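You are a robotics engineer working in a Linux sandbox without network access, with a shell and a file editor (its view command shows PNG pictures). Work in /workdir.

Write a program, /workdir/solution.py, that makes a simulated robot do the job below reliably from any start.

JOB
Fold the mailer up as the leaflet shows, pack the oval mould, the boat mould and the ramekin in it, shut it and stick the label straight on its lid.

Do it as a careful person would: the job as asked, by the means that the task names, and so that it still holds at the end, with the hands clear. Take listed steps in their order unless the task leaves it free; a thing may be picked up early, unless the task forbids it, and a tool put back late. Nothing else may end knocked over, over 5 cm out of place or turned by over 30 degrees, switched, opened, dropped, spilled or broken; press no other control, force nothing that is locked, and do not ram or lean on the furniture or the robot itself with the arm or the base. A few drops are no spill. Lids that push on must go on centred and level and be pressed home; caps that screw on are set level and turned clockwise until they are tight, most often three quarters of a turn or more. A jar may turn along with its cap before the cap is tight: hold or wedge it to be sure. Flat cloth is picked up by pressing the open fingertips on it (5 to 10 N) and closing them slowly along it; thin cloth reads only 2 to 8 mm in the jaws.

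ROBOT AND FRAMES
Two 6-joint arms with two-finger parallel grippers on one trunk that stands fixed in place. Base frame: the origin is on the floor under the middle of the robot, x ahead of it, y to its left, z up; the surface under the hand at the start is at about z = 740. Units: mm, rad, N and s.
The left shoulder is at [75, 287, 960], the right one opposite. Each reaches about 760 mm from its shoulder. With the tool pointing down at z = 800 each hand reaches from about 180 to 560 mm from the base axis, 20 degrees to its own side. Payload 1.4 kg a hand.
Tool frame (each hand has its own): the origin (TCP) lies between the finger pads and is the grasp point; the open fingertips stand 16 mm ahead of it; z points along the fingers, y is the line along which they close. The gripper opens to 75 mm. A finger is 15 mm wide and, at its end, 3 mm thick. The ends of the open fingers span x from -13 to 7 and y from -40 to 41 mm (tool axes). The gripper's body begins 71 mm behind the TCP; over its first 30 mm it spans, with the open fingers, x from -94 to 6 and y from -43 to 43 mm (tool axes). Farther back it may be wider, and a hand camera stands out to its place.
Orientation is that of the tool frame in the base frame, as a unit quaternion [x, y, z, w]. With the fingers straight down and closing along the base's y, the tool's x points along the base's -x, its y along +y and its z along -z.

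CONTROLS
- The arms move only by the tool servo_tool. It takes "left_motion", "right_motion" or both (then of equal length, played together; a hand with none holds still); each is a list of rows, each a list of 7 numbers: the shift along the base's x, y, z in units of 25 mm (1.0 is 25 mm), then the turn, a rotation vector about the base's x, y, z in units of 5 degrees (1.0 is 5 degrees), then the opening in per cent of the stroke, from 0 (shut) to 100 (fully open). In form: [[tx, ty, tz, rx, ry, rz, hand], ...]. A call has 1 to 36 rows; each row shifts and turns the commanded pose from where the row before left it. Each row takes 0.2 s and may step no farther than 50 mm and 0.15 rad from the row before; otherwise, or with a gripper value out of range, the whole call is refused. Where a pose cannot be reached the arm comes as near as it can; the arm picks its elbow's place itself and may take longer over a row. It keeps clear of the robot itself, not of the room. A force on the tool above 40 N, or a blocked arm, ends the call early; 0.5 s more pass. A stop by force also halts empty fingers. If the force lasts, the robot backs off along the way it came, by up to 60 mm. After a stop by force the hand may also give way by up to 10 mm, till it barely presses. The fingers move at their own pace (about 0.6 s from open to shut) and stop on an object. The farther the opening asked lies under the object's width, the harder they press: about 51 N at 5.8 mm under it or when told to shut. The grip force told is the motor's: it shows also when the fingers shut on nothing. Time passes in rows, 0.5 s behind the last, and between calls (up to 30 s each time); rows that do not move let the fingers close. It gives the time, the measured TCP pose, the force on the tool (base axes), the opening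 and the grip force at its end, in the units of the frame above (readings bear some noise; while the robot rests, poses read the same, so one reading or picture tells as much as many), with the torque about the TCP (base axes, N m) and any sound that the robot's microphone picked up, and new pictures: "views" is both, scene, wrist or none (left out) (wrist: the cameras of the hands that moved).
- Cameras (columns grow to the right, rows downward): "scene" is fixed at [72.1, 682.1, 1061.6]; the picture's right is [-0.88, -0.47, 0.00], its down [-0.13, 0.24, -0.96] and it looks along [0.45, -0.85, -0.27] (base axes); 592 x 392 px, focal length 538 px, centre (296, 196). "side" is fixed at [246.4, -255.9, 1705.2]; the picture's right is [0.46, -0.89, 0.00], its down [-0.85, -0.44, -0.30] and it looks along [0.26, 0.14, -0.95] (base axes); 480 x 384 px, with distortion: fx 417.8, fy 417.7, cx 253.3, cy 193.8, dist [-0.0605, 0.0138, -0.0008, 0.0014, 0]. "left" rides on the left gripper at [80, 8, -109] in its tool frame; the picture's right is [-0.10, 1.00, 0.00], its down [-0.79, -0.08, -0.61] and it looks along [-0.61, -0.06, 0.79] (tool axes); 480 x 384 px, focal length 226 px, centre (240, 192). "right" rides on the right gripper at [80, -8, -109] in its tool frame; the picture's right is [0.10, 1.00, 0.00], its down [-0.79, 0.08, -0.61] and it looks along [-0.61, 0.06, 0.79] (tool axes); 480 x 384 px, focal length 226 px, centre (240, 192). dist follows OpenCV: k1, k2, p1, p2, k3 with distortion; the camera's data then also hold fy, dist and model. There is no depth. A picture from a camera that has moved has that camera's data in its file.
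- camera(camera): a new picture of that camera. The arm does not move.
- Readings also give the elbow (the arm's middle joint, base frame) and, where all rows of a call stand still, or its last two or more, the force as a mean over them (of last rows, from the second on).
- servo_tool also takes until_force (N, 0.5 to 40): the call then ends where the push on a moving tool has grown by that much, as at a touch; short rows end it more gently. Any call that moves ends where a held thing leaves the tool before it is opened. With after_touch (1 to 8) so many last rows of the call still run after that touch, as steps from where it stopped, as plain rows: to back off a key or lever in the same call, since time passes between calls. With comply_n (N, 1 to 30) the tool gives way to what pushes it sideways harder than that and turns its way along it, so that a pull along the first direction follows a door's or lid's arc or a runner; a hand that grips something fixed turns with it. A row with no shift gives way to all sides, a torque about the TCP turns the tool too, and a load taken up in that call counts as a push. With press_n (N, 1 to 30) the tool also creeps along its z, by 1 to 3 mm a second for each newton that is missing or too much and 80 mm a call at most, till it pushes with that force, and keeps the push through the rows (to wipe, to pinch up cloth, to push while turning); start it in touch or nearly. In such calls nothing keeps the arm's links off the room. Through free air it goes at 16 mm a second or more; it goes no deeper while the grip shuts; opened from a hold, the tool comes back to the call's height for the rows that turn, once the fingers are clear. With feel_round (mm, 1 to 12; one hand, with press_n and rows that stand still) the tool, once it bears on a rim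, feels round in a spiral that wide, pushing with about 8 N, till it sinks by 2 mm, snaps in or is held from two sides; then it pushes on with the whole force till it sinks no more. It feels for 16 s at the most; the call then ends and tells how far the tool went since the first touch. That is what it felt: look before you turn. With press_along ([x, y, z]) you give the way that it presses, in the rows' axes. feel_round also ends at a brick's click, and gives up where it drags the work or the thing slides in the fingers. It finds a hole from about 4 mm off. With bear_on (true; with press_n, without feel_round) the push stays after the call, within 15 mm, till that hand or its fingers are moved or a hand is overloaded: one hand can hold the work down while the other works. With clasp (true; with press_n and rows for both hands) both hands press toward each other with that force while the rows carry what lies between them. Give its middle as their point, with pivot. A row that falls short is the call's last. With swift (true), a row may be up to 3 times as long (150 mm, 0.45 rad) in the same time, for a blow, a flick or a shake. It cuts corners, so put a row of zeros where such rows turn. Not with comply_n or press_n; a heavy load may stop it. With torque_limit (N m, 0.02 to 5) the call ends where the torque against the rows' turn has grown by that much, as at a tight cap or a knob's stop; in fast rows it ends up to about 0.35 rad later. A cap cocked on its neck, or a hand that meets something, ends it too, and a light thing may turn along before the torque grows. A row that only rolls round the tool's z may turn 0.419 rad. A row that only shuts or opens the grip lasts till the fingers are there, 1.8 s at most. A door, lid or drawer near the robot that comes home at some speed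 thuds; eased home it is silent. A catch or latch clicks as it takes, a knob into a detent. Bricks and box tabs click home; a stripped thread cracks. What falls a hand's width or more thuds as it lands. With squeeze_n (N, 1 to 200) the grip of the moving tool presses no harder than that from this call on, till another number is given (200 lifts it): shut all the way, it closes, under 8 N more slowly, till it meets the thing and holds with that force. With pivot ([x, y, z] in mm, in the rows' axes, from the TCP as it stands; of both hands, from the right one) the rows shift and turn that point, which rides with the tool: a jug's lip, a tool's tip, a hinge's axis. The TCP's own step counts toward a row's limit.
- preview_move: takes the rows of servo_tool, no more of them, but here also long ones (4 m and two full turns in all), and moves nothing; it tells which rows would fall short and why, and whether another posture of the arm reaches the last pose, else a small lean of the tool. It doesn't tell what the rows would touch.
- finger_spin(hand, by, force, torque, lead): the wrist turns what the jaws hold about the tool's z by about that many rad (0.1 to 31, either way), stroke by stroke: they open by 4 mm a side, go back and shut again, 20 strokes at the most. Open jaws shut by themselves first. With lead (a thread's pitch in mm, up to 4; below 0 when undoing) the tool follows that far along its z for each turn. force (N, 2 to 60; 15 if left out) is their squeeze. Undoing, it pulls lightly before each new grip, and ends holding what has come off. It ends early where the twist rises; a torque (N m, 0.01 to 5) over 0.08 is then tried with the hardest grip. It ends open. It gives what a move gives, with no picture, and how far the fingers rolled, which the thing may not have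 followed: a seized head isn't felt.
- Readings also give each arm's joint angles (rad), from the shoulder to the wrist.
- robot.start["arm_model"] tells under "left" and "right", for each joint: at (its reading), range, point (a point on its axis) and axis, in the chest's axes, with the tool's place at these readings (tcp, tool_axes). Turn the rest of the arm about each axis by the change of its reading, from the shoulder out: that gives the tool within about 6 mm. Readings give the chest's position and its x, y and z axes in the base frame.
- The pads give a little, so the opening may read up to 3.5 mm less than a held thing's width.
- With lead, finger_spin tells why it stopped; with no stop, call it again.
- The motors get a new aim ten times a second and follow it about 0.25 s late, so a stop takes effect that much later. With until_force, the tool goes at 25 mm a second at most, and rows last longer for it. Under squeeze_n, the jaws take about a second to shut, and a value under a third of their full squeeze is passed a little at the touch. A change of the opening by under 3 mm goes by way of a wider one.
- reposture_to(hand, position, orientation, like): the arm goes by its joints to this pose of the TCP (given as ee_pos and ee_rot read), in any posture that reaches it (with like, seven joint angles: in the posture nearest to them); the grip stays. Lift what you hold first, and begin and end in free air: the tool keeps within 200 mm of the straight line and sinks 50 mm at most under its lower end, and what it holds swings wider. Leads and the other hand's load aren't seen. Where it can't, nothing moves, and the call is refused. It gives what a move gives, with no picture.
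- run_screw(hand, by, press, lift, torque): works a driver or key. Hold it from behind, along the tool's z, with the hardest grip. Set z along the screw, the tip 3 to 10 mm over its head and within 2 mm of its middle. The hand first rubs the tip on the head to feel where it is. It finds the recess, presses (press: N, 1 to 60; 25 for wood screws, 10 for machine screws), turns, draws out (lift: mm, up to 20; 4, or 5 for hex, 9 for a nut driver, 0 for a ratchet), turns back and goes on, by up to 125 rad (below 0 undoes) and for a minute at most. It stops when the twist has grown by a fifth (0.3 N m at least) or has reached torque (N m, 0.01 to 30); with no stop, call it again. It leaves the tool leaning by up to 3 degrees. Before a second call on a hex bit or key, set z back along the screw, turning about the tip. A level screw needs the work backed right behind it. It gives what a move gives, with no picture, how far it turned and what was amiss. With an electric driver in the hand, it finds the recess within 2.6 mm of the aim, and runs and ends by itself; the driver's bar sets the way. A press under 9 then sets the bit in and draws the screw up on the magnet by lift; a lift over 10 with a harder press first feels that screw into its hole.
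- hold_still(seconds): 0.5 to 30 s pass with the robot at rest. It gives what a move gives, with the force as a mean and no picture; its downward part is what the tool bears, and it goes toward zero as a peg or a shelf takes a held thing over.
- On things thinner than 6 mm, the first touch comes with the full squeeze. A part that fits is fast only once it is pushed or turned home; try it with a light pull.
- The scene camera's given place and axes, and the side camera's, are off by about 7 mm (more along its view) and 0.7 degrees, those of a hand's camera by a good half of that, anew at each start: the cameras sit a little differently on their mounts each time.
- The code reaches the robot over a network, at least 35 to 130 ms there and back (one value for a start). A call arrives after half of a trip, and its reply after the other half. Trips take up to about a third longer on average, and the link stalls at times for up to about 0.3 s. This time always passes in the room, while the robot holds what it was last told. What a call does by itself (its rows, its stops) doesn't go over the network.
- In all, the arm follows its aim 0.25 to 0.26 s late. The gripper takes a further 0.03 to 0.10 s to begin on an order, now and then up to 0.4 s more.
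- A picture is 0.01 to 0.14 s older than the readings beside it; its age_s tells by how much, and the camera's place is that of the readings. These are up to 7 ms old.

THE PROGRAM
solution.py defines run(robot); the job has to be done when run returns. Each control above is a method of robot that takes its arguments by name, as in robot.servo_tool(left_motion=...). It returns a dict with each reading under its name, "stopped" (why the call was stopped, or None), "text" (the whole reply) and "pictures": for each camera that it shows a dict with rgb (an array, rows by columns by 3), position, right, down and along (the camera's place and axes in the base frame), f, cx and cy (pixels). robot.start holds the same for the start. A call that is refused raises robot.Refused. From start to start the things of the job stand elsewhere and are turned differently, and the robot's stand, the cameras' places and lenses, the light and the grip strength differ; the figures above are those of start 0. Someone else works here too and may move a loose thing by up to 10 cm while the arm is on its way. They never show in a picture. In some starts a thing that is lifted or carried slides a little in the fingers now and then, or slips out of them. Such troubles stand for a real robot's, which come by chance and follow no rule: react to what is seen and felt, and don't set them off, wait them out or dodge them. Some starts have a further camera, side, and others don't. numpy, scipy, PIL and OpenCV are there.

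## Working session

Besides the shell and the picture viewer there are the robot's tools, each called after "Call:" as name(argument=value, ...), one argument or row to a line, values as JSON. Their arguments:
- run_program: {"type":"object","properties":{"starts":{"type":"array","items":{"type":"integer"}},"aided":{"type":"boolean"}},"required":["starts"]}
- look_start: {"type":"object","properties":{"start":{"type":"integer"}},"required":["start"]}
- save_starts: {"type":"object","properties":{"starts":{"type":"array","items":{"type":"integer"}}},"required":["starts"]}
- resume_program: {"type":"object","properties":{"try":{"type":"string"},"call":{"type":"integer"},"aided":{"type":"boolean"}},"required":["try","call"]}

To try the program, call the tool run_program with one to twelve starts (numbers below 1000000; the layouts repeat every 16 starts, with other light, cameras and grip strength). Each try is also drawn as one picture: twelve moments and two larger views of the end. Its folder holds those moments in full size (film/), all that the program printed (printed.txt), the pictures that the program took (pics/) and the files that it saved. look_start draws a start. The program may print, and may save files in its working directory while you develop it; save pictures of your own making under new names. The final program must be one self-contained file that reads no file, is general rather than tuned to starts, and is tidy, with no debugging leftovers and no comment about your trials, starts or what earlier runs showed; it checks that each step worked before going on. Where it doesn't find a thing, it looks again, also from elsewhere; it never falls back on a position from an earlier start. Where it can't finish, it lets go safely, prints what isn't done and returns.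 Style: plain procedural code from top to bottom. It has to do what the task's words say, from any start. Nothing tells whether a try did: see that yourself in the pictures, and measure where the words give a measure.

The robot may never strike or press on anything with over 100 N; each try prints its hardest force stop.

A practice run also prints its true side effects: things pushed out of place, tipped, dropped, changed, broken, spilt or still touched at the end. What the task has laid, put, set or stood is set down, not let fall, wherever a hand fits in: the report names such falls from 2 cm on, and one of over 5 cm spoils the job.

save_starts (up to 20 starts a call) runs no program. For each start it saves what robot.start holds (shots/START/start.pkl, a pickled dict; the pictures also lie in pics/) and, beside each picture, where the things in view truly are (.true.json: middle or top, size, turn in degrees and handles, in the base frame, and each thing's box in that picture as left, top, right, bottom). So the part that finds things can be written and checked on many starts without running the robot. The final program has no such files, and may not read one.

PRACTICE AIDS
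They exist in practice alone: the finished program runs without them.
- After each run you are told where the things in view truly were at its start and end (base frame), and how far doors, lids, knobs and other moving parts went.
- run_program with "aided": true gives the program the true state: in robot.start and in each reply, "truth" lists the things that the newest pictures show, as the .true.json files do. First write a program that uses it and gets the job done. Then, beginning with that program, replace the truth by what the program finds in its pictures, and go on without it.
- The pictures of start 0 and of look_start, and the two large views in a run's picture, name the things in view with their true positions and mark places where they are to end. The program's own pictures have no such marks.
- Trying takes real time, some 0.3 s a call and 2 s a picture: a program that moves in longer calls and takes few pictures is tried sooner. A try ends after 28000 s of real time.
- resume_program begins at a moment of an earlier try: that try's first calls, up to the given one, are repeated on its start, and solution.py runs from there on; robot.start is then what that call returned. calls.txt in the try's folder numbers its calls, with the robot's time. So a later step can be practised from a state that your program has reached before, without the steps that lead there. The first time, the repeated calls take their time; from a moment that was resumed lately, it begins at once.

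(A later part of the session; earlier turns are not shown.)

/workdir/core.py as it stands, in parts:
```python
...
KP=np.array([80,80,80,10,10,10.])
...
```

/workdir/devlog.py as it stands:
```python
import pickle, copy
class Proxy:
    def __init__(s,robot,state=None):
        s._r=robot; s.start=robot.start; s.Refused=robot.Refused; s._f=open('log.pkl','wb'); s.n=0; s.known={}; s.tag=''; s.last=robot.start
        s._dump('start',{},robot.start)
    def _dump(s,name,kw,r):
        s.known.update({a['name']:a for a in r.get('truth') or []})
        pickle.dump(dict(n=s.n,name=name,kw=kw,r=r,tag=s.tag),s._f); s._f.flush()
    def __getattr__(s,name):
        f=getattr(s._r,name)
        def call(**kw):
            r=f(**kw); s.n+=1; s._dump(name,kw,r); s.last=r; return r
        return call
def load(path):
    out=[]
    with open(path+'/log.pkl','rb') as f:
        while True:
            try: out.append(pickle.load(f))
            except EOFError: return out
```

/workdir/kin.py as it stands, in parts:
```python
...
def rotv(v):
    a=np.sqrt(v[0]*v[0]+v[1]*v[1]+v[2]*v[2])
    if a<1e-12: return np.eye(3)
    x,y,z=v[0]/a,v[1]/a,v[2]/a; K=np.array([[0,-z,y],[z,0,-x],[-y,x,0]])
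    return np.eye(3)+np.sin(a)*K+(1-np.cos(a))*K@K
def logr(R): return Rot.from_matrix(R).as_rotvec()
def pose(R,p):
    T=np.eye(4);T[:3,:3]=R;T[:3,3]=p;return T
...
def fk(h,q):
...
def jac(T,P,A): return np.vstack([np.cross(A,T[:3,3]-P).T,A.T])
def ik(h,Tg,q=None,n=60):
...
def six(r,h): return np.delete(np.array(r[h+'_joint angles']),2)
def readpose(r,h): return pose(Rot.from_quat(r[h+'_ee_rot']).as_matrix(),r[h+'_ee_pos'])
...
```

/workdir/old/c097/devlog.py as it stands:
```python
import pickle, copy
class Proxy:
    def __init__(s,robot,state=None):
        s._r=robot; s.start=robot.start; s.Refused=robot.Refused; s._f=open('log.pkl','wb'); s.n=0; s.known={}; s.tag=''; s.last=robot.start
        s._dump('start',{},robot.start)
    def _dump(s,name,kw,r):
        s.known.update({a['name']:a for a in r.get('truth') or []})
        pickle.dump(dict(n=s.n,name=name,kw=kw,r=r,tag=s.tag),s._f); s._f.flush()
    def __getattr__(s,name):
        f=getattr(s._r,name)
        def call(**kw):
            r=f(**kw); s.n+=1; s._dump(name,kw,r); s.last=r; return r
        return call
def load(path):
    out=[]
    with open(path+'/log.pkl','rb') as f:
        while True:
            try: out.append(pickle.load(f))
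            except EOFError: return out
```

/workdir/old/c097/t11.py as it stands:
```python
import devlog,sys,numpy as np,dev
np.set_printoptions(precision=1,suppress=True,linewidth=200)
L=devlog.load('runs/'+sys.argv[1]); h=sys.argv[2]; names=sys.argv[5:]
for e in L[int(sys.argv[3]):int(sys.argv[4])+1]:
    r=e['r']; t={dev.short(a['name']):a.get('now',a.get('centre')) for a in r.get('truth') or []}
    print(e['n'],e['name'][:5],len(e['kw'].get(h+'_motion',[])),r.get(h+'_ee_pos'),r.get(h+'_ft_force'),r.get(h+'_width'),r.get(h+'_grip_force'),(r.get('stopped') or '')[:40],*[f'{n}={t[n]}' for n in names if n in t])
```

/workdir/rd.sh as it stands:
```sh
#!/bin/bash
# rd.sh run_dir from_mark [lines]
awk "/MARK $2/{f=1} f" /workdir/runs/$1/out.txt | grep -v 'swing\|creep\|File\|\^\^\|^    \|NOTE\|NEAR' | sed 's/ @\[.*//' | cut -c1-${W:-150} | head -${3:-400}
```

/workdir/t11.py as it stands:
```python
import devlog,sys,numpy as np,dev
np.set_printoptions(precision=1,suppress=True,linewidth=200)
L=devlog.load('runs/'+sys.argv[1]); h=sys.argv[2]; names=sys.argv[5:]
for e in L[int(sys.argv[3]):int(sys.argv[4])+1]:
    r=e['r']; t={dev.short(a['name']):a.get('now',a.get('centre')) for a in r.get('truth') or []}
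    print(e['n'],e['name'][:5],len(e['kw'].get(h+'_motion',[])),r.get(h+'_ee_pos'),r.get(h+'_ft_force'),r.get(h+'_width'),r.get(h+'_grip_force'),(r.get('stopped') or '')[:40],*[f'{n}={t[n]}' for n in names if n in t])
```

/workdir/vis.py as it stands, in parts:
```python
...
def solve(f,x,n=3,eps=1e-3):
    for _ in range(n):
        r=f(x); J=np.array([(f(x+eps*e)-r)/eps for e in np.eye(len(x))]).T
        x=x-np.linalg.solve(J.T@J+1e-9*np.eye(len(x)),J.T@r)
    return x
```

View /workdir/runs/099_start19/film.png

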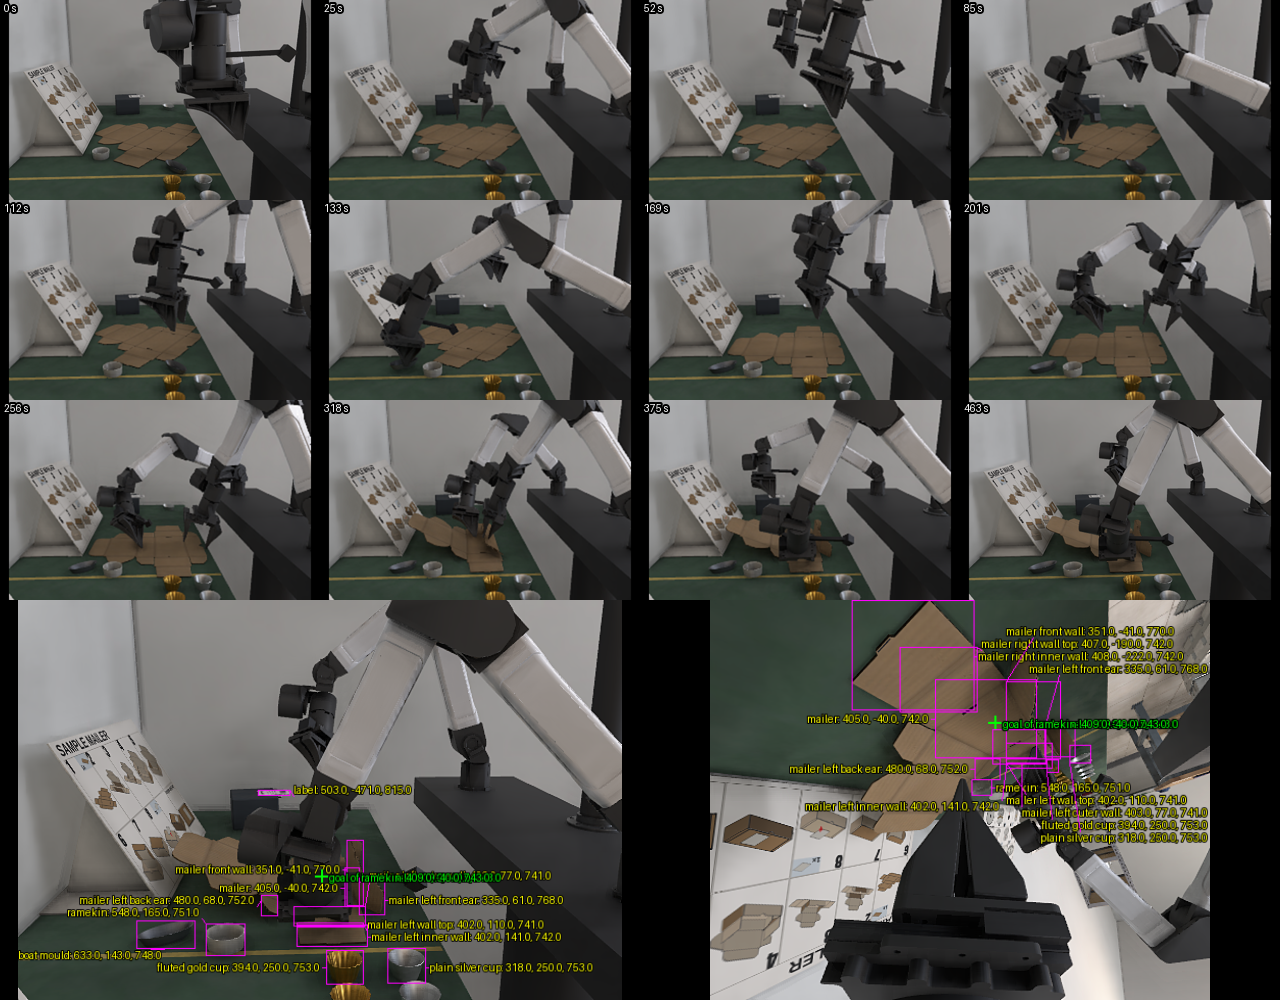

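```bash
cd /workdir && python3 t11.py 099_start30 right 185 205 front mailer | cut -c1-150; grep -n '' runs/099_start30/out.txt | sed -n '95,125p' | cut -c1-170; sed -n '186,194p' runs/099_start30/calls.txt | cut -c1-200
```

```text
185 camer 0 None None None None  front=79.8
186 servo 6 [419.4, -99.8, 961.3] [-1.5, -0.3, -1.1] 0.0 41.9  front=79.8
187 servo 14 [384.5, 46.0, 864.0] [-0.3, -1.3, 2.6] 49.7 0.0  front=79.8
188 servo 1 [375.9, 39.1, 853.0] [2.1, 1.1, 2.4] 49.7 0.1  front=79.8
189 servo 1 [375.4, 39.4, 852.6] [1.5, 0.0, 1.8] 49.7 0.0  front=79.8
190 servo 1 [371.0, 37.8, 848.1] [1.8, 0.2, 1.7] 49.7 0.0  front=79.8
191 servo 1 [368.6, 37.7, 846.1] [1.7, -0.2, 2.3] 49.7 0.0  front=79.8
192 servo 9 [380.2, 28.4, 843.0] [-7.2, -3.1, 0.7] 0.0 39.8  front=79.8
193 servo 10 [373.2, -3.7, 898.6] [-0.1, 2.5, -1.4] 29.7 0.1  front=79.8
194 servo 9 [418.4, -94.7, 965.9] [6.2, 1.6, 0.2] 0.1 43.8  front=79.8
195 servo 9 [372.1, -7.7, 944.8] [-4.8, -4.4, -2.5] 0.1 43.9  front=79.8
196 hold_ 0 [372.1, -7.6, 944.8] [-5.4, -5.0, -2.4] 0.1 43.7  front=79.8
197 camer 0 None None None None  front=79.8
198 servo 7 [409.2, -104.7, 947.5] [-1.6, 0.3, 0.4] 0.1 43.7  front=79.8
199 servo 14 [368.0, 39.2, 845.3] [-0.6, -1.1, 2.2] 49.7 0.1  front=79.8
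200 servo 1 [359.4, 34.4, 836.6] [0.2, -1.4, 2.3] 49.7 0.1  front=79.8
201 servo 1 [358.4, 34.8, 836.1] [2.1, -0.6, 2.3] 49.7 0.2  front=79.8
202 servo 1 [356.0, 34.7, 833.7] [1.6, -0.4, 2.0] 49.7 0.0  front=79.8
203 servo 1 [354.7, 33.3, 831.4] [-0.9, -1.2, 3.6] 49.7 0.1  front=79.8
204 servo 9 [366.5, 15.1, 826.6] [-4.5, -2.3, 0.5] 0.0 41.6  front=79.8
205 servo 10 [364.3, -12.5, 890.4] [2.1, 1.6, -1.8] 30.5 0.0 
95:222 Traceback (most recent call last):
96:  File "/workdir/dev.py", line 21, in launch
97:    try: fn(robot)
98:         ~~^^^^^^^
99:  File "/workdir/chain.py", line 5, in whole
100:    for step in STEPS[first:]: step(robot); mark('_'+step.__name__)
101:                               ~~~~^^^^^^^
102:  File "/workdir/steps.py", line 160, in fold_ears
103:    grip_front(robot,R); run_keys(robot,L,mv(HOLD,z=15),mv(HOLD,-20,20,80)); S['work'][0,3]=np.clip(S['edge']+45,372,390); carry(robot,R,S['work']); observe(robot,L,f
104:    ~~~~~~~~~~^^^^^^^^^
105:  File "/workdir/steps.py", line 45, in grip_front
106:    raise RuntimeError('the fingers miss the front wall')
107:RuntimeError: the fingers miss the front wall
108:
109:222 MARK end
110:222 END real 394 cpu 36 sim 372.2
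186 308.7 s servo_tool
187 312.6 s servo_tool
188 313.4 s servo_tool
189 314.2 s servo_tool
190 315.0 s servo_tool
191 315.7 s servo_tool
192 318.5 s servo_tool
193 321.2 s servo_tool
194 323.6 s servo_tool
```

View /workdir/runs/099_start30/film.png

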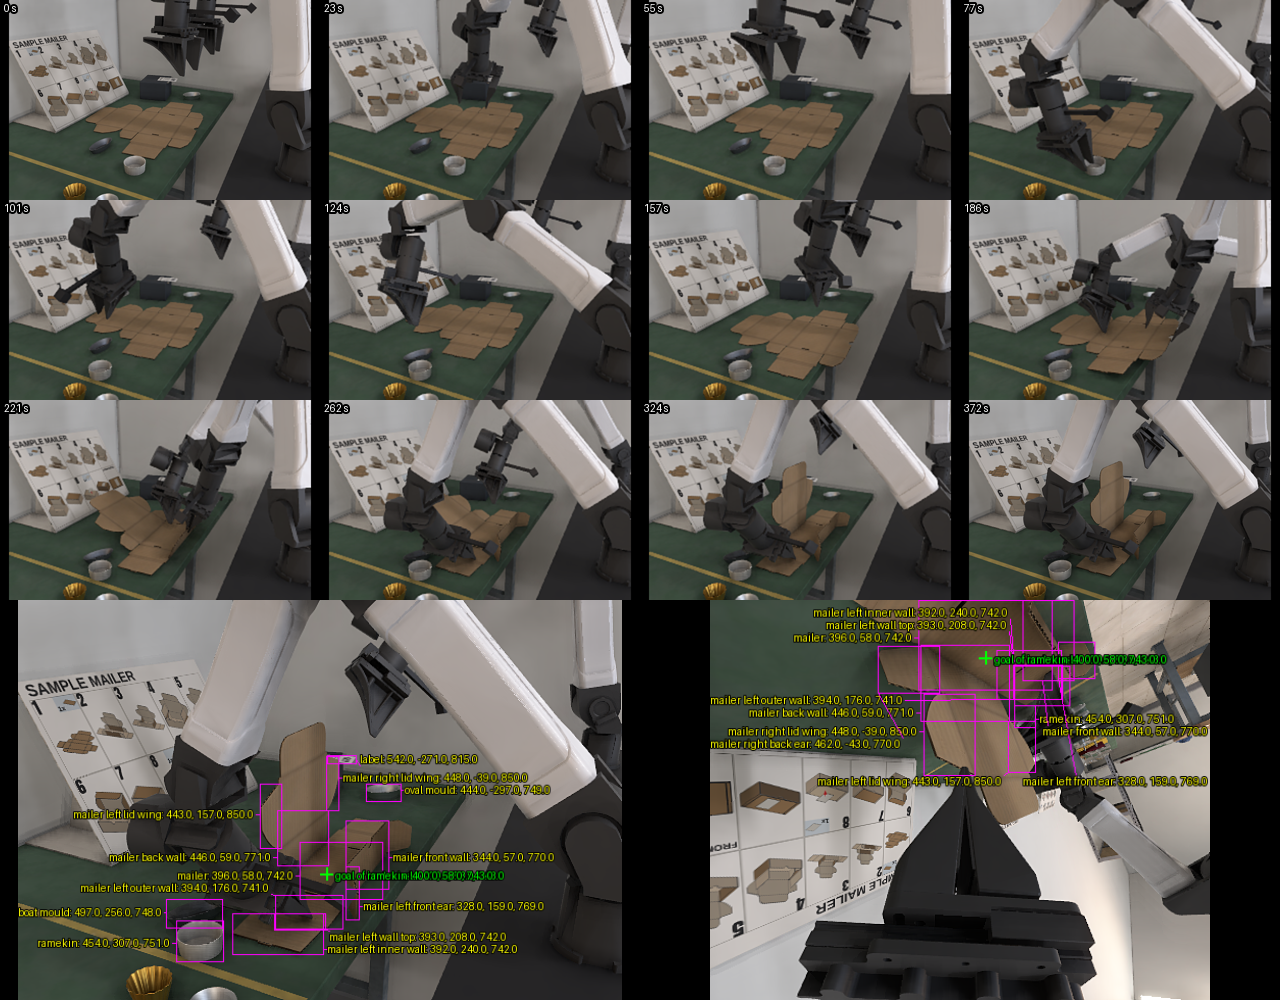

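```bash
cd /workdir && python3 - <<'EOF'
import devlog,numpy as np
from kin import *
np.set_printoptions(precision=1,suppress=True,linewidth=200)
L=devlog.load('runs/099_start30')
h='right'; T=readpose(L[0]['r'],h)
std=set(L[1]['r'].keys())
for e in L[1:200]:
    r=e['r']
    for row in e['kw'].get(h+'_motion',[]):
        row=np.array(row); T=pose(rotv(np.radians(5*row[3:6]))@T[:3,:3],T[:3,3]+25*row[:3])
    if e['n']>=156 and h+'_ee_pos' in r:
        Tr=readpose(r,h); print(e['n'],len(e['kw'].get(h+'_motion',[])),T[:3,3],Tr[:3,3]-T[:3,3],np.degrees(logr(Tr[:3,:3]@T[:3,:3].T)),np.degrees(six(r,h)).round(),[k for k in r if k not in std and k!='truth'],r['stopped'])
print(L[181]['r']['text'][:1500])
EOF
```

```text
157 0 [353.1 -74.4 666.4] [56.7 67.3 84.6] [19.2 -7.6 -0.7] [ 28.  48. 100.  10.  64.  36.] [] None
158 0 [353.1 -74.4 666.4] [56.7 67.3 84.6] [19.2 -7.6 -0.7] [ 28.  48. 100.  10.  64.  36.] [] None
159 0 [353.1 -74.4 666.4] [56.9 67.4 84.5] [19.2 -7.8 -0.6] [ 28.  48. 100.  10.  64.  36.] ['left_mean force', 'right_mean force'] None
160 7 [420.1 -37.1 837.7] [ -4.2  -2.  -16.8] [-1.3  1.7 -0.6] [ 23.  37. 101.  20.  62.  33.] [] None
161 17 [617.2 -37.7 795.1] [-7.8 -1.5 10. ] [-0.1  0.8  1.1] [15. 69. 48. 28. 59. 34.] [] None
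162 26 [328.2  -3.4 881.3] [ 4.1  1.2 -2.4] [ 0.2  1.8 -0.3] [ 32.  21. 114.  17.  53.  20.] [] None
163 9 [378.6   8.3 803.4] [ 8.4  4.1 13.5] [ 2.1 -1.3 -1.1] [37. 45. 80. 42. 72.  2.] [] None
164 5 [388.4  10.5 787.7] [ 9.9  6.1 18.2] [ 2.9 -1.4 -1.1] [38. 52. 70. 49. 75. -1.] [] None
165 2 [393.7  12.4 800. ] [5.  4.2 4.9] [ 1.5  0.6 -0.8] [38. 51. 71. 48. 75. -1.] [] None
166 4 [398.1  11.2 773.9] [ 7.1  6.8 24.3] [ 2.9 -1.1 -1.3] [39. 57. 62. 54. 78. -3.] [] None
167 2 [396.9   6.8 760.3] [ 7.2 11.  36.1] [ 3.2 -0.8 -1.1] [39. 57. 63. 54. 78. -3.] [] None
168 2 [403.1   2.  758.2] [ 2.3 13.9 37.1] [ 3.4 -0.1 -0.7] [39. 57. 63. 54. 78. -3.] [] None
169 3 [385.6   9.9 774. ] [15.7  8.4 20.6] [ 2.9 -1.9 -1.5] [39. 56. 65. 52. 78. -3.] [] None
170 2 [382.2   8.  771.1] [18.6 10.3 23.1] [ 3.5 -2.6 -1.5] [39. 56. 65. 52. 78. -3.] [] None
171 2 [379.3   6.4 768.6] [21.  11.6 25. ] [ 3.6 -3.3 -1.5] [39. 56. 65. 52. 78. -3.] [] None
172 3 [368.6   0.4 753.1] [29.8 17.4 37.8] [ 5.7 -5.3 -0.1] [39. 55. 68. 50. 79. -3.] [] None
173 2 [364.2  -2.5 749. ] [33.3 20.4 41.4] [ 6.2 -6.4 -0.1] [40. 55. 68. 50. 79. -3.] [] None
174 2 [359.9  -5.4 745.3] [36.8 22.9 44.4] [ 6.8 -7.1 -0.2] [40. 55. 68. 50. 79. -3.] [] None
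175 2 [352.  -13.6 729.6] [43.3 30.7 57.4] [ 8.5 -8.  -0.3] [40. 55. 69. 49. 79. -3.] [] None
176 2 [347.5 -17.  725.5] [47.1 33.9 60.2] [ 9.2 -8.8 -0.3] [40. 55. 69. 49. 79. -3.] [] None
177 2 [343.9 -19.9 722.2] [49.4 36.5 61.5] [ 9.8 -9.4 -0.4] [40. 55. 69. 49. 79. -3.] [] None
178 2 [340.1 -27.2 709.4] [50.8 42.8 69.6] [10.9 -9.2 -0.6] [40. 55. 70. 48. 79. -3.] [] None
179 2 [330.6 -39.4 682.1] [57.  53.9 86.8] [ 12.7 -10.   -0.8] [40. 56. 70. 48. 79. -3.] [] None
180 25 [485.1 -10.2 914.2] [55.3 57.9 97.4] [  2.9 -14.3  -8.6] [25. 50. 41. 47. 62. 45.] [] None
181 10 [ 485.8 -129.6  871.1] [54.7 52.7 98.9] [  0.8 -12.6 -11. ] [11. 43. 62. 44. 50. 32.] [] None
182 9 [ 363.3 -137.6  883.9] [54.4 52.8 83.3] [12.9 -6.3 -3.6] [ 17.   9. 110.  20.  49. -10.] [] None
183 7 [331.3 -49.5 874.2] [54.7 52.7 87.7] [ 12.6 -11.3   3.3] [42. 14. 98. 30. 87. -2.] [] None
184 0 [331.3 -49.5 874.2] [55.6 53.8 89.3] [ 12.8 -11.4   3.3] [42. 14. 98. 30. 87. -2.] ['left_mean force', 'right_mean force'] None
186 6 [ 359.1 -150.1  871.9] [60.3 50.3 89.4] [ 11.7 -10.1  -5.2] [ 14.  10. 110.  23.  48. -11.] [] None
187 14 [326.2  -8.2 765. ] [58.3 54.2 99. ] [16.9 -0.1  3.9] [ 37.  29. 103.  13.  53. -43.] [] None
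188 1 [317.1 -14.4 757.4] [58.8 53.5 95.6] [16.9  0.4  3.4] [ 37.  29. 106.  13.  53. -43.] [] None
189 1 [314.3 -15.1 754.4] [61.1 54.5 98.2] [17.3  0.1  3.5] [ 38.  29. 106.  13.  53. -43.] [] None
190 1 [311.4 -15.8 751.4] [59.6 53.6 96.7] [17.   0.5  3.3] [ 38.  29. 106.  13.  53. -42.] [] None
191 1 [308.6 -16.5 748.4] [60.  54.2 97.7] [17.1  0.6  3.5] [ 38.  29. 107.  13.  54. -42.] [] None
192 9 [322.8 -25.4 752.3] [57.4 53.8 90.7] [16.  -0.1  1.4] [ 36.  31. 104.  17.  52. -44.] ['left_mean force', 'right_mean force'] None
193 10 [317.  -57.2 823.4] [56.2 53.5 75.2] [14.7  1.6  1.7] [ 32.  21. 105.  27.  50. -48.] [] None
194 9 [ 357.5 -148.9  886.6] [60.9 54.2 79.3] [ 11.3 -10.2  -2.9] [ 15.   9. 110.  22.  49. -10.] [] None
195 9 [316.5 -61.8 855.5] [55.6 54.1 89.3] [ 12.7 -11.3   3.3] [ 43.  14. 101.  32.  89.  -3.] [] None
196 0 [316.5 -61.8 855.5] [55.6 54.2 89.3] [ 12.7 -11.3   3.3] [ 43.  14. 101.  32.  89.  -3.] ['left_mean force', 'right_mean force'] None
198 7 [ 344.8 -155.6  854.9] [64.4 50.9 92.6] [ 11.6 -11.6  -5.3] [ 14.  10. 113.  22.  49. -11.] [] None
199 14 [311.2 -13.2 748.9] [56.8 52.4 96.4] [16.6  0.2  3.6] [ 39.  29. 108.  11.  55. -41.] [] None
time_s: 300.8
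left_ee_pos: [371.7, 208.4, 762.1]
left_ee_rot: [-0.03, 0.931, -0.362, -0.022]
left_ft_force: [0.3, 0.2, 1.1]
left_moment: [-0.02, -0.03, -0.01]
left_width: 0.0
left_grip_force: 43.1
left_joint angles: [-0.063, 0.771, 0.0, 1.915, 0.539, 0.833, -0.031]
left_elbow: [263.5, 314.1, 1146.8]
right_ee_pos: [540.5, -76.9, 970.0]
right_ee_rot: [0.07, 0.908, 0.396, 0.115]
right_ft_force: [-2.5, -0.6, 2.6]
right_moment: [-0.08, 0.14, -0.04]
right_width: 0.0
right_grip_force: 41.5
right_joint angles: [0.199, 0.744, 0.0, 1.086, 0.771, 0.88, 0.552]
right_elbow: [255.5, -260.6, 1155.3]
right joints allow a turn about the tool's z of: [1.396, -2.618]
chest position: [-0.0, -0.1, 960.2]
chest axes: [[1.0, 0.0, 0.0], [0.0, 1.0, 0.0], [0.0, 0.0, 1.0]]
```

```bash
cd /workdir && python3 - <<'EOF'
import devlog,numpy as np
L=devlog.load('runs/099_start30')
for n in (178,179,180):
    print(n,[l for l in L[n]['r']['text'].split('\n') if not any(w in l for w in ('chest','elbow','angles','_rot','moment','width','grip_force'))], [k for k in L[n]['r'] if not k.startswith(('left_','right_','chest'))])
EOF
```

```text
178 ['time_s: 290.9', 'left_ee_pos: [372.1, 210.3, 758.1]', 'left_ft_force: [-2.7, 1.3, 24.0]', 'right_ee_pos: [390.9, 15.6, 779.0]', 'right_ft_force: [3.7, 1.4, 22.3]', "right joints allow a turn about the tool's z of: [2.094, -2.094]"] ['stopped', 'text', 'time_s', "right joints allow a turn about the tool's z of", 'truth', 'pictures']
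179 ['time_s: 291.9', 'left_ee_pos: [372.1, 210.3, 758.0]', 'left_ft_force: [-1.9, 1.3, 23.7]', 'right_ee_pos: [387.6, 14.5, 768.9]', 'right_ft_force: [1.0, -0.7, 30.4]', "right joints allow a turn about the tool's z of: [2.094, -2.094]"] ['stopped', 'text', 'time_s', "right joints allow a turn about the tool's z of", 'truth', 'pictures']
180 ['time_s: 298.1', 'left_ee_pos: [371.7, 208.4, 762.0]', 'left_ft_force: [0.6, 0.4, 0.9]', 'right_ee_pos: [540.4, 47.7, 1011.6]', 'right_ft_force: [-7.5, -2.2, -3.2]', "right joints allow a turn about the tool's z of: [1.222, -2.967]"] ['stopped', 'text', 'time_s', "right joints allow a turn about the tool's z of", 'truth', 'pictures']
```

```bash
cd /workdir && cat > t17.py <<'EOF'
import devlog,sys,numpy as np
from kin import *
from core import KP
np.set_printoptions(precision=1,suppress=True,linewidth=200)
def recon(r,h):
    q=six(r,h); T,P,A=fk(h,q); tau=(np.cross(A,T[:3,3]-P)@np.array(r[h+'_ft_force'])/1000+A@np.array(r[h+'_moment']))
    return q-tau/KP
for run in sys.argv[1:]:
  L=devlog.load('runs/'+run)
  for h in('left','right'):
    T=readpose(L[0]['r'],h); out=[]; q=six(L[0]['r'],h)
    for e in L[1:]:
        r=e['r']
        for row in e['kw'].get(h+'_motion',[]):
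            row=np.array(row); T=pose(rotv(np.radians(5*row[3:6]))@T[:3,:3],T[:3,3]+25*row[:3])
        if r.get('stopped'): T=readpose(r,h)
        if e['name']=='reposture_to' and e['kw']['hand']==h: T=pose(Rot.from_quat(e['kw']['orientation']).as_matrix(),e['kw']['position'])
        if h+'_ee_pos' in r:
            qr=recon(r,h); Tr=fk(h,qr)[0]; qc=ik(h,T,qr)[0]
            out.append(np.r_[e['n'],Tr[:3,3]-T[:3,3],np.degrees(qr-qc),np.linalg.norm(r[h+'_ft_force'])])
    out=np.array(out); d=np.linalg.norm(out[:,1:4],axis=1)
    print(run,h,'pos',np.percentile(d,[50,90,99,100]),'q med',np.median(out[:,4:10],0),'q sd',np.percentile(np.abs(out[:,4:10]-np.median(out[:,4:10],0)),90,axis=0),'big',out[d>12,0].astype(int)[:14])
    if len(sys.argv)==2: print(out[::25])
EOF
python3 t17.py 099_start16 | cut -c1-200; python3 t17.py 099_start{21,24,27,28,29,30}
```

```text
099_start16 left pos [24.1 47.8 67.7 93.4] q med [ 0.  -0.3  0.2 -1.2  0.2  0.1] q sd [0.6 2.1 1.2 8.8 2.6 1.3] big [ 6  7  9 14 15 17 18 20 21 39 40 42 43 44]
[[  1.    3.9   1.1  -6.7   0.    0.3   1.2  -1.6   1.   -0.1   3.3]
 [ 39.   35.9 -10.4  12.3   0.5  -1.8  -0.1  -8.8  -0.3  -0.    7.1]
 [ 69.  -37.8   0.2 -11.9   0.6   1.6   0.4   7.5   0.7  -1.4   5.4]
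 [ 97.  -24.2  12.8  -4.3   0.    1.2   0.2   5.    1.    0.2   7.5]
 [124.  -17.9  34.  -15.9  -0.6   1.6   0.7   7.1   0.2   0.4   5.8]
 [150.   30.1 -29.3  33.5   0.1  -2.1  -0.1  -9.5   1.   -1.2  10.3]
 [176.    8.4   2.1   0.2  -0.1  -0.4  -0.2  -1.1   1.   -0.4  26.8]
 [202.    5.4  -2.4   1.    0.2  -0.2  -0.2  -0.9  -0.1   0.2  26.5]
 [228.  -24.3  -2.9  -1.4   0.8   1.5   0.4   5.1  -0.7   0.6   5.8]
 [256.   -5.8   2.8  -1.7   0.4  -0.2   0.1   1.5   1.8  -0.5   2.9]
 [284.   26.8 -13.4  13.6   0.1  -1.1  -0.2  -6.1   1.6  -0.9   4.8]
 [312.   30.2 -26.3  21.9  -0.3  -1.6  -0.2  -9.1  -1.4  -0.3   5.9]
 [340.   -1.1  -2.4   3.4   0.1  -0.8  -0.2   1.   -0.6   0.1   8.1]
 [368.   29.9 -15.8  17.4  -0.6  -1.3  -0.3  -6.6   0.3  -1.1   6. ]
 [395.    4.1  -1.8  -3.5   0.4   0.7   0.2  -1.9   0.9   0.7   3.5]
 [425.   22.6   8.9   3.   -0.5  -1.4   0.4  -5.5   2.8   0.3   3.9]
 [454.   -2.2   4.4  -1.4   0.2   0.2   0.8  -0.7   1.5   0.5   3.5]
 [481.    3.2   1.    6.3  -0.5  -0.7  -0.8   1.6  -0.2  -0.4   2.6]
 [511.  -12.6  10.2 -14.3  -0.2   0.9   1.4   1.1  -0.8  -0.    2.7]
 [539.  -29.6  -8.1  -3.7   0.8   1.4   0.7   5.   -3.7   1.4   7.9]
 [566.   33.3 -14.3  25.1  -0.4  -2.    0.2  -8.6  -0.6  -1.1   6.4]
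 [594.  -39.7  -5.2  -2.3   0.7   1.8   0.4   8.2  -5.    0.2   7.8]
 [621.    6.9  -0.9   0.9   0.   -0.2  -0.4  -0.7   0.5   0.6  26.4]
 [646.  -31.4  -5.9 -16.2   0.8   1.9   2.9   2.   -1.2   3.2   5.6]
 [676.   45.5 -13.6  10.8  -0.6  -2.5   3.  -14.6  -0.6   0.9   7.4]
 [702.  -21.1  11.7 -15.6   0.4   1.4   2.1   0.8  -0.6   1.8  18.3]]
099_start16 right pos [25.7 44.3 64.2 79.7] q med [-0.1 -0.5 -0.  -2.6  0.2 -0.2] q sd [0.7 1.9 0.8 8.9 2.5 1.1] big [ 2  4  6  7  9 11 12 14 15 17 18 20 21 24]
[[  1.   -9.4  -5.1   0.6   0.5   1.1  -0.3   3.    1.5   0.    3.7]
 [ 39.  -27.7  -8.7  -5.5  -0.1   1.    0.5   6.1   0.5   0.1   4.6]
 [ 69.  -15.6  -8.2  -5.   -0.2   0.5   0.7   3.2   1.1  -0.3   2.6]
 [ 97.   41.1  14.9  15.5  -0.6  -1.4  -0.6  -8.   -0.7  -0.4  15.1]
 [124.   54.5  -1.3  21.3  -1.7  -2.2  -0.9 -10.2   2.5  -1.7  10.1]
 [150.   14.5   3.2   2.2   0.   -0.8   0.1  -2.7   0.9   0.8  26.2]
 [176.   35.6 -12.7  24.8  -0.9  -2.4   1.   -8.    3.5  -0.8   8.6]
 [202.   58.8  28.4  17.4  -0.7  -2.1  -1.  -12.4   0.3  -0.3  11.1]
 [228.   33.7  16.9  19.3   0.1  -1.7  -0.3  -7.3   1.5  -1.1   5.4]
 [256.   32.1  -6.7   7.2  -0.9  -1.6   0.1  -7.2   1.   -1.5   5.4]
 [284.  -13.9  -1.2  -4.5   0.1   0.6   0.1   2.7  -1.5  -0.    3.3]
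 [312.   24.4   6.1   8.5   0.1  -1.    0.2  -5.1   3.1  -0.5   4. ]
 [340.    2.6   3.8   3.1  -0.   -0.3  -0.1  -0.6  -0.7  -0.1   0.9]
 [368.  -27.    4.  -13.4   0.2   1.    0.4   5.   -3.5  -0.1   5.9]
 [395.   20.3  -6.5   2.   -0.4  -0.9  -0.   -4.6   1.9   0.2   3.6]
 [425.    0.3   7.9   7.3  -0.2  -0.9  -0.3  -0.1  -2.4   0.1   2.6]
 [454.   28.8  -5.1   6.5  -0.4  -1.2  -0.2  -6.4   1.5  -0.3   4.4]
 [481.   39.5  -8.6   7.7  -1.   -0.5  -1.1  -7.5   1.7  -1.    5.8]
 [511.   31.7  -6.8   8.5  -0.8  -1.5  -0.2  -6.7   1.7  -0.4   5.5]
 [539.   16.3   7.7   8.5  -0.   -0.3  -0.7  -3.4  -0.   -0.5   5.7]
 [566.   26.   24.7  16.2   0.2  -1.4   0.1  -8.3  -1.1  -0.1   5.5]
 [594.   26.8  -6.    5.7  -0.6  -0.9  -0.4  -5.5   1.3  -0.2   4.2]
 [621.  -33.2 -12.6  -7.5   0.3   2.1   0.2   7.8  -1.9   0.9   9.2]
 [646.   28.3  17.2  14.6  -0.3  -1.2  -0.   -7.5  -0.6  -0.8   5. ]
 [676.   -9.6  -9.8  -7.7  -0.5   0.9  -0.2   2.3   2.5   0.9   4.9]
 [702.  -27.4 -12.2  -6.2  -0.3   1.3   0.4   6.4   1.4  -0.6   5. ]]
099_start21 left pos [23.6 46.4 68.3 84. ] q med [-0.1 -0.3 -0.  -0.9  0.1  0.1] q sd [0.6 1.8 0.9 8.5 2.4 1.2] big [ 1  2  4  6  7  9 17 18 20 21 23 29 33 35]
099_start21 right pos [29.  42.5 64.7 71.4] q med [-0.1 -0.5 -0.  -1.8  0.3 -0.2] q sd [0.7 2.  0.8 8.8 2.5 1.2] big [ 6  7  9 11 12 14 15 17 18 20 21 26 27 29]
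099_start24 left pos [ 23.7  49.1  84.5 110.4] q med [-0.  -0.1 -0.1 -0.5  0.1  0.1] q sd [0.7 2.  1.  9.3 2.5 1.1] big [ 1  2  4  6  7  9 15 17 18 20 21 23 24 26]
099_start24 right pos [23.7 42.3 55.4 64. ] q med [-0.1 -0.4 -0.  -1.3  0.8  0. ] q sd [0.7 2.1 3.4 8.4 2.6 1.5] big [ 6  7  9 11 12 14 15 17 18 20 21 23 24 26]
099_start27 left pos [20.9 42.1 56.4 63. ] q med [ 0.1 -0.4  0.4 -0.7  0.5  0.3] q sd [0.7 1.8 1.6 8.6 2.4 1.2] big [ 6  7  9 17 18 20 21 24 26 27 32 39 40 42]
099_start27 right pos [29.  49.4 63.9 74.8] q med [ 0.1 -0.  -0.1 -0.2  0.2  0.1] q sd [0.7 2.1 0.9 9.1 2.9 1.3] big [ 1  2  4  6  7  9 11 12 14 15 17 18 20 21]
099_start28 left pos [26.2 46.5 69.6 77.1] q med [-0.  -0.7  0.3 -1.6  0.2 -0.1] q sd [0.7 2.3 1.2 8.7 2.6 1.4] big [ 6  7  9 18 20 21 39 40 42 43 44 46 47 53]
099_start28 right pos [25.6 43.9 61.7 83.2] q med [-0.1 -0.7 -0.1 -0.6  0.2  0. ] q sd [0.6 2.2 0.9 8.4 2.5 1.1] big [ 1  2  4  6  7  9 11 12 14 15 17 18 20 21]
099_start29 left pos [24.5 45.6 84.5 99.4] q med [-0.1 -0.6  0.  -0.9  0.3 -0.3] q sd [0.6 2.2 0.8 8.3 2.6 1.3] big [ 6  7  9 11 12 14 15 17 18 20 21 23 24 26]
099_start29 right pos [ 42.4 135.4 165.5 170.1] q med [ 0.3 -1.1  0.6 -8.1  1.7  0.4] q sd [ 5.3 10.1 36.1 28.6  8.4  2.8] big [ 1  2  4  6  7  9 11 12 14 15 17 18 20 21]
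099_start30 left pos [24.7 68.7 77.3 92.6] q med [-0.1 -0.8  0.2  0.2 -0.   0.2] q sd [ 0.6  4.4  1.2  9.  14.   2.7] big [ 6  7  9 17 18 20 21 26 39 40 42 43 44 46]
099_start30 right pos [ 26.3 118.9 173.4 178.2] q med [-0.1 -0.2 -0.5  2.3  0.3 -0. ] q sd [ 4.5  3.8 13.8 10.9 12.1  3.1] big [ 1  2  4  6  7  9 11 12 14 15 17 18 20 21]
```

```bash
cd /workdir && cat > t18.py <<'EOF'
import devlog,sys,numpy as np
from kin import *
from core import KP
np.set_printoptions(precision=2,suppress=True,linewidth=200)
def data(run):
  L=devlog.load('runs/'+run); out=[]
  for h in('left','right'):
    T=readpose(L[0]['r'],h)
    for e in L[1:]:
        r=e['r']
        for row in e['kw'].get(h+'_motion',[]):
            row=np.array(row); T=pose(rotv(np.radians(5*row[3:6]))@T[:3,:3],T[:3,3]+25*row[:3])
        if r.get('stopped'): T=readpose(r,h)
        if e['name']=='reposture_to' and e['kw']['hand']==h: T=pose(Rot.from_quat(e['kw']['orientation']).as_matrix(),e['kw']['position'])
        if h+'_ee_pos' in r:
            q=six(r,h); Tq,P,A=fk(h,q); qc=ik(h,T,q)[0]; J=jac(Tq,P,A)*np.r_[[1e-3]*3,[1]*3][:,None]
            out.append((e['n'],h,J,KP*(qc-q),np.r_[r[h+'_ft_force'],r[h+'_moment']]))
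  return out
def pred(J,tau,lam,lf=0): return -np.linalg.solve(J@J.T+np.diag([lf]*3+[lam]*3),J@tau)
D=data('099_start16')
for lam,lf in((0,0),(0.001,0.001),(0.0025,0.0025),(0.01,0.01),(0.01,0),(0.1,0),(1,0),(10,0),(100,0)):
    E=np.array([pred(J,t,lam,lf)-w for n,h,J,t,w in D]); print(lam,lf,np.percentile(np.linalg.norm(E[:,:3],axis=1),[50,90,99,100]),np.percentile(np.linalg.norm(E[:,3:],axis=1),[50,90,99,100]))
EOF
python3 t18.py
```

```text
0 0 [ 5.6  13.37 45.14 90.19] [ 2.11  4.67 13.34 23.74]
0.001 0.001 [ 5.25 11.8  38.97 79.79] [ 1.99  4.28 12.05 20.97]
0.0025 0.0025 [ 4.78 10.38 35.24 67.79] [ 1.85  3.83 10.85 17.78]
0.01 0.01 [ 3.67  6.88 23.69 37.25] [1.43 2.72 7.37 9.68]
0.01 0 [ 5.42 12.02 39.7  83.74] [ 2.01  4.34 12.18 21.89]
0.1 0 [ 4.41  8.66 28.27 52.29] [ 1.4   2.78  8.13 12.9 ]
1 0 [ 3.79  6.73 14.06 17.48] [0.38 0.75 1.97 2.53]
10 0 [ 4.2   6.89 10.46 13.04] [0.11 0.22 0.39 0.58]
100 0 [ 4.27  6.91 10.38 12.83] [0.12 0.22 0.4  0.62]
```

```bash
cd /workdir && cat > t19.py <<'EOF'
import devlog,sys,numpy as np,glob
from kin import *
np.set_printoptions(precision=1,suppress=True,linewidth=200)
for run in sorted(glob.glob('runs/09[5-9]_*')):
  try: L=devlog.load(run)
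  except Exception: continue
  for h in('left','right'):
    T=readpose(L[0]['r'],h); G=[]
    for e in L[1:]:
        r=e['r']
        for row in e['kw'].get(h+'_motion',[]):
            row=np.array(row); T=pose(rotv(np.radians(5*row[3:6]))@T[:3,:3],T[:3,3]+25*row[:3])
        if r.get('stopped') : T=readpose(r,h)
        if e['name']=='reposture_to' and e['kw']['hand']==h: T=pose(Rot.from_quat(e['kw']['orientation']).as_matrix(),e['kw']['position'])
        if h+'_ee_pos' in r: G.append((e['n'],len(e['kw'].get(h+'_motion',[])),round(np.linalg.norm(r[h+'_ft_force']),1),round(np.linalg.norm(readpose(r,h)[:3,3]-T[:3,3])),r.get('stopped') is not None))
    for k,g in enumerate(G[:-1]):
        if g[2]>29 and G[k+1][2]<15 and not g[4]: print(run[5:],h,g[:4],'->',G[k+1])
EOF
python3 t19.py
```

```text
095_start8 right (163, 2, np.float64(30.8), 100) -> (164, 24, np.float64(10.5), 12, False)
097_start0 left (143, 2, np.float64(31.6), 88) -> (144, 21, np.float64(6.0), 9, False)
097_start0 right (165, 2, np.float64(33.4), 98) -> (166, 25, np.float64(8.9), 10, False)
097_start11 left (93, 2, np.float64(37.2), 48) -> (94, 2, np.float64(9.4), 0, True)
097_start11 right (137, 2, np.float64(29.4), 105) -> (138, 24, np.float64(12.7), 11, False)
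097_start12 left (189, 2, np.float64(38.7), 104) -> (190, 22, np.float64(6.4), 8, False)
097_start9 left (139, 2, np.float64(38.6), 50) -> (140, 2, np.float64(6.6), 0, True)
098_start20 right (250, 2, np.float64(32.9), 100) -> (251, 25, np.float64(9.9), 8, False)
098_start22 right (184, 2, np.float64(32.1), 94) -> (185, 25, np.float64(8.4), 13, False)
098_start23 left (165, 3, np.float64(32.5), 60) -> (166, 20, np.float64(3.5), 10, False)
098_start23 left (186, 3, np.float64(29.3), 81) -> (187, 0, np.float64(4.1), 0, True)
098_start25 left (186, 3, np.float64(30.7), 87) -> (187, 0, np.float64(5.8), 0, True)
098_start25 left (188, 3, np.float64(29.8), 87) -> (189, 0, np.float64(4.5), 0, True)
098_start31 right (206, 0, np.float64(30.2), 124) -> (207, 8, np.float64(3.4), 31, False)
099_start16 left (165, 3, np.float64(30.2), 78) -> (166, 20, np.float64(5.5), 9, False)
099_start16 right (215, 2, np.float64(30.1), 99) -> (216, 25, np.float64(9.9), 11, False)
099_start21 left (613, 6, np.float64(31.7), 112) -> (614, 0, np.float64(5.2), 0, True)
099_start21 left (616, 0, np.float64(31.6), 111) -> (617, 0, np.float64(3.6), 0, True)
099_start21 left (624, 0, np.float64(29.4), 111) -> (625, 10, np.float64(3.8), 25, False)
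099_start21 right (392, 1, np.float64(31.0), 24) -> (393, 1, np.float64(7.9), 13, False)
099_start24 left (828, 10, np.float64(29.1), 59) -> (829, 10, np.float64(7.0), 13, False)
099_start24 right (147, 2, np.float64(32.2), 87) -> (148, 24, np.float64(7.6), 18, False)
099_start27 left (112, 3, np.float64(30.3), 83) -> (113, 20, np.float64(4.8), 13, False)
099_start29 right (167, 2, np.float64(29.6), 106) -> (168, 24, np.float64(9.9), 10, False)
099_start30 right (179, 2, np.float64(30.4), 117) -> (180, 25, np.float64(8.4), 126, False)
```

```bash
cd /workdir && W=135 ./rd.sh 099_start27 front
```

```text
121 MARK front
122 by [224.5  91.3  43.9] 
123 lid [-64.1  57.3 124.6] lid=8
125 (array([11.4, 37.4, 46.2]), array([0., 0., 0.])) [ 2.1 41.9 46.6] Lbear=-6 Rbear=-6 back=139 lid=6
126 (array([11.4, 37.4, 46.2]), array([ 0.7,  0. , -0.3])) [ 8.  37.4 44.3] lid=3
127 (array([11.4, 37.4, 46.2]), array([ 0.9,  0. , -0. ])) [ 8.6 36.9 44. ] 
128 (array([21.1, 35.2, 36.1]), array([1.1, 0. , 0.4])) [13.5 38.4 38.6] lid=1
129 (array([21.1, 35.2, 36.1]), array([ 1.8,  0. , -0.4])) [25.2 31.1 32.2] Lbear=-3 Rbear=-3 back=135
130 (array([21.1, 35.2, 36.1]), array([1.3, 0. , 0.6])) [25.8 30.  32.7] Lbear=-1 Rbear=-1 back=132
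131 more [16.9 35.  30.4] [30.5 35.1 21.8] N 7.5 lag -2.9 Lbear=-3 back=137
132 more [13.2 35.  25.3] [33.2 35.5 17.6] N 9.3 lag -2.1 Rbear=-4
133 more [10.9 35.  21.1] [37.3 35.6 13.2] N 11.2 lag -2.4 
134 STOP stopped in row 2 (right hand): the force on the tool passed its limit at 40 N (the reading
135 more [ 9.3 35.  17.5] [32.6 40.1 -0.1] N 13.2 lag -13.4 Lbear=-1 Rbear=-1 back=117
136 more [ 8.3 35.  14.5] [ 4.2 47.2  0.6] N 12.2 lag -14.0 Ltop=2 back=105
137 back 
138 off back=79
142 obs right 0.6 moved [-41.6  -4.3] -16.7 err [ 1.6 -1.2] 0.2  back=80 bearL=-35 bearR=-32
144 MARK back
144 MARK _fold_walls
150 grip [-54.   47.6  29.9] 2.3 
156 obs left 0.63 moved [-0.7  2.5] 0.4 err [0.7 1.4] 0.3  front=88 back=77 back~77 bearL~-24
163 lid [ 51.9  47.8 128.8] 2.3 front=87.0 back=87.8 lid=4.8 back=88 lid=5
168 obs right 0.68 moved [ 1.2 -3.3] 0.2 err [ 1.  -1.9] 0.5 
174 at [87.9 88.  22.3] 
175 ear 90 [18.3 90.8 24.7] [23.5 91.3 31.2] Rbear=82
176 ear 165 [39.3 53.5 24.9] [45.9 57.  29.7] Rbear=172
177 off front~87.1 back~88.6 lid=3.8 Rbear=91
181 obs right 0.74 moved [ 4.2 -1. ] 0.3 err [ 0.2 -2.6] -0.2  bearR=88
182 MARK bearR
188 obs right 0.61 moved [ 4.8 -0.4] 7.4 err [-2.4 -2.3] -0.8 
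191 grip [-53.4  48.3  31.6] 2.7 back=78 lid=1
197 obs right 0.72 moved [ 4.9 -1.2] -0.2 err [-0.7 -1.1] -0.3  back~80
200 lid [ 52.2  48.  130.2] 2.0 front=86.3 back=88.4 lid=3.3 back=88 lid=3
204 obs left 0.75 moved [ 0.4 -2.8] -0.5 err [-1.2 -0.9] 0.2 
210 at [80.3 89.  20.3] 
211 ear 90 [18.3 90.8 24.7] [26.1 89.4 27.5] Lbear=87
212 ear 165 [39.3 53.5 24.9] [43.6 54.1 22.4] Lbear=172
213 off front~86.3 back~89.2 lid=2.8 Lbear=91
217 obs left 0.75 moved [0.7 0.7] -0.3 err [-2.5 -0.2] -0.2  bearL=88
218 MARK bearL
222 grip [-52.2  46.2  30.4] 2.3 
227 obs right 0.79 moved [ 0.2 -2. ] -0.8 err [ 0.7 -1.2] 0.0 
229 at [-89.5  89.9  25.6] back=79
230 ear 90 [-15.5  90.8  25.5] [-25.8  90.6  25. ] Rfear=93
231 ear 155 [-30.8  54.7  25.5] [-32.6  55.7  25.1] Rfear=164
232 off front=87.6 back~78.4 lid~1.4 Rfear=87
236 obs right 0.73 moved [3.9 3. ] 0.5 err [ 0.5 -2.1] -0.5  fearR=87 back~80
237 MARK fearR
243 obs right 0.75 moved [-0.4 -1.1] 0.2 err [ 0.1 -3.3] -0.3  back~81
247 grip [-57.8  46.9  29. ] 2.4 back=77
251 obs left 0.76 moved [-7.   5.3] 0.7 err [0.1 0.9] 0.4  back~79
254 at [-88.3  88.5  25.3] 
255 ear 90 [-15.5  90.8  25.5] [-25.2  89.9  24.8] Lfear=89
256 ear 155 [-30.8  54.7  25.5] [-34.2  55.4  25.1] Lfear=165 front=89
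257 off front=88.5 back~76.4 lid~1.4 Lfear=87
261 obs left 0.69 moved [ 2.1 -3.5] -0.2 err [-0.7  0.5] 0.2  fearL=87 back~77
262 MARK fearL
262 MARK _fold_ears
263 rolled front=87.8 back=76.2 lid~1.4 Router=15 Rtop=2
264 under [ -2.8 174.2  67. ] Linner=4 Louter=7 Ltop=4
265 60 [ -4.9 146.   88.7] front=90.5 back~76.2 lid~1.4 Linner=7 Louter=52 Ltop=8 Router=3 front=90
271 obs left 0.71 moved [-2.2  1.7] 0.5 err [-0.9  2.2] 0.7  outerL=29 back~78
272 MARK raisedL
273 under [ -4.3 196.5  25. ] Linner=1 Louter=28 Ltop=1 back=76 front=87
274 side [ -8.4  96.1 102.5] front=87.5 back~75.7 lid~1.4 Linner=6 Louter=81 Ltop=6
275 over [-8.  39.  61.1] [-7.5 37.9 58.3] Lbear=98 Lfear=90 Linner=32 Louter=90 Ltop=70
276 down [-1.1 53.2 24.5] 32.9 1.5 [] Ltop=61.6 Linner=88.5 Lbear=94 Linner=88 Ltop=62
277 tuck [ 0.9 74.4 22.5] 9.8 11.8 [] Ltop=59.9 Linner=117.9 Lbear=90 Linner=118 Ltop=60
278 STOP stopped in row 3 (left hand): the held thing left the tool; the commanded pose is now the 
279 STOP stopped in row 3 (left hand): the held thing left the tool; the commanded pose is now the 
280 STOP stopped in row 2 (left hand): the held thing left the tool; the commanded pose is now the 
281 (9.7, 9.8) [-6.8 77.3 15.3] 10.5 8.4 [] Ltop=54.5 Linner=122.1 Linner=122 Ltop=54 back=78
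285 (9.7, 9.0) [-10.5  78.8  14.4] 10.9 2.9 [] Ltop=56.3 Linner=120.9 Ltop=56
289 (10.0, 10.2) [-6.6 78.4 10.8] 10.2 1.9 [] Ltop=58.0 Linner=120.3 Linner=120 Ltop=58
293 (10.0, 8.6) [-6.3 79.1 12.1] 9.5 2.4 [] Ltop=59.6 Linner=119.6 Ltop=60 back=80
297 (10.3, 13.6) [-8.2 78.8  7.8] 10.0 0.7 [] Ltop=59.6 Linner=119.5 
301 STOP stopped in row 3 (left hand): the held thing left the tool; the commanded pose is now the 
302 (10.0, 10.3) [-7.  79.7 18.4] 10.0 1.7 [] Ltop=59.1 Linner=119.5 
306 (10.0, 9.1) [-6.3 78.9 19.4] 9.6 2.2 [] Ltop=59.1 Linner=119.7 
310 (10.3, 10.3) [-7.2 78.4 18.1] 10.1 1.5 [] Ltop=58.7 Linner=119.8 
314 (10.3, 8.6) [-7.8 78.4 16.4] 9.9 1.7 [] Ltop=58.6 Linner=119.8 
318 (10.6, 14.0) [-10.5  80.1  13.6] 10.9 1.5 [] Ltop=58.4 Linner=120.1 
322 (10.3, 9.4) [-10.9  79.9  13.2] 10.1 0.2 [] Ltop=59.2 Linner=119.6 
326 (10.6, 8.9) [-11.6  79.3  13.9] 10.4 1.3 [] Ltop=58.8 Linner=119.5 
330 (10.9, 10.8) [-10.   79.7  15. ] 10.3 0.9 [] Ltop=58.4 Linner=119.9 
334 (10.6, 9.5) [-9.3 79.1 13.9] 10.7 1.2 [] Ltop=58.8 Linner=119.8 
337 off [ 3.1 64.2 92.5] 24.3 0.1 [] Ltop=36.3 Linner=71.7 Lbear=88 Lfear=87 Linner=72 Louter=52 Ltop=36 front=86
338 seat [-4.8 59.9 56. ] [] Linner=80 Louter=47 Ltop=38
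339 off [] Lbear=87 Linner=72 Louter=45 Ltop=36
339 Traceback (most recent call last):
RuntimeError: the left side wall does not latch

339 MARK end
339 END real 735 cpu 43 sim 600.3
```

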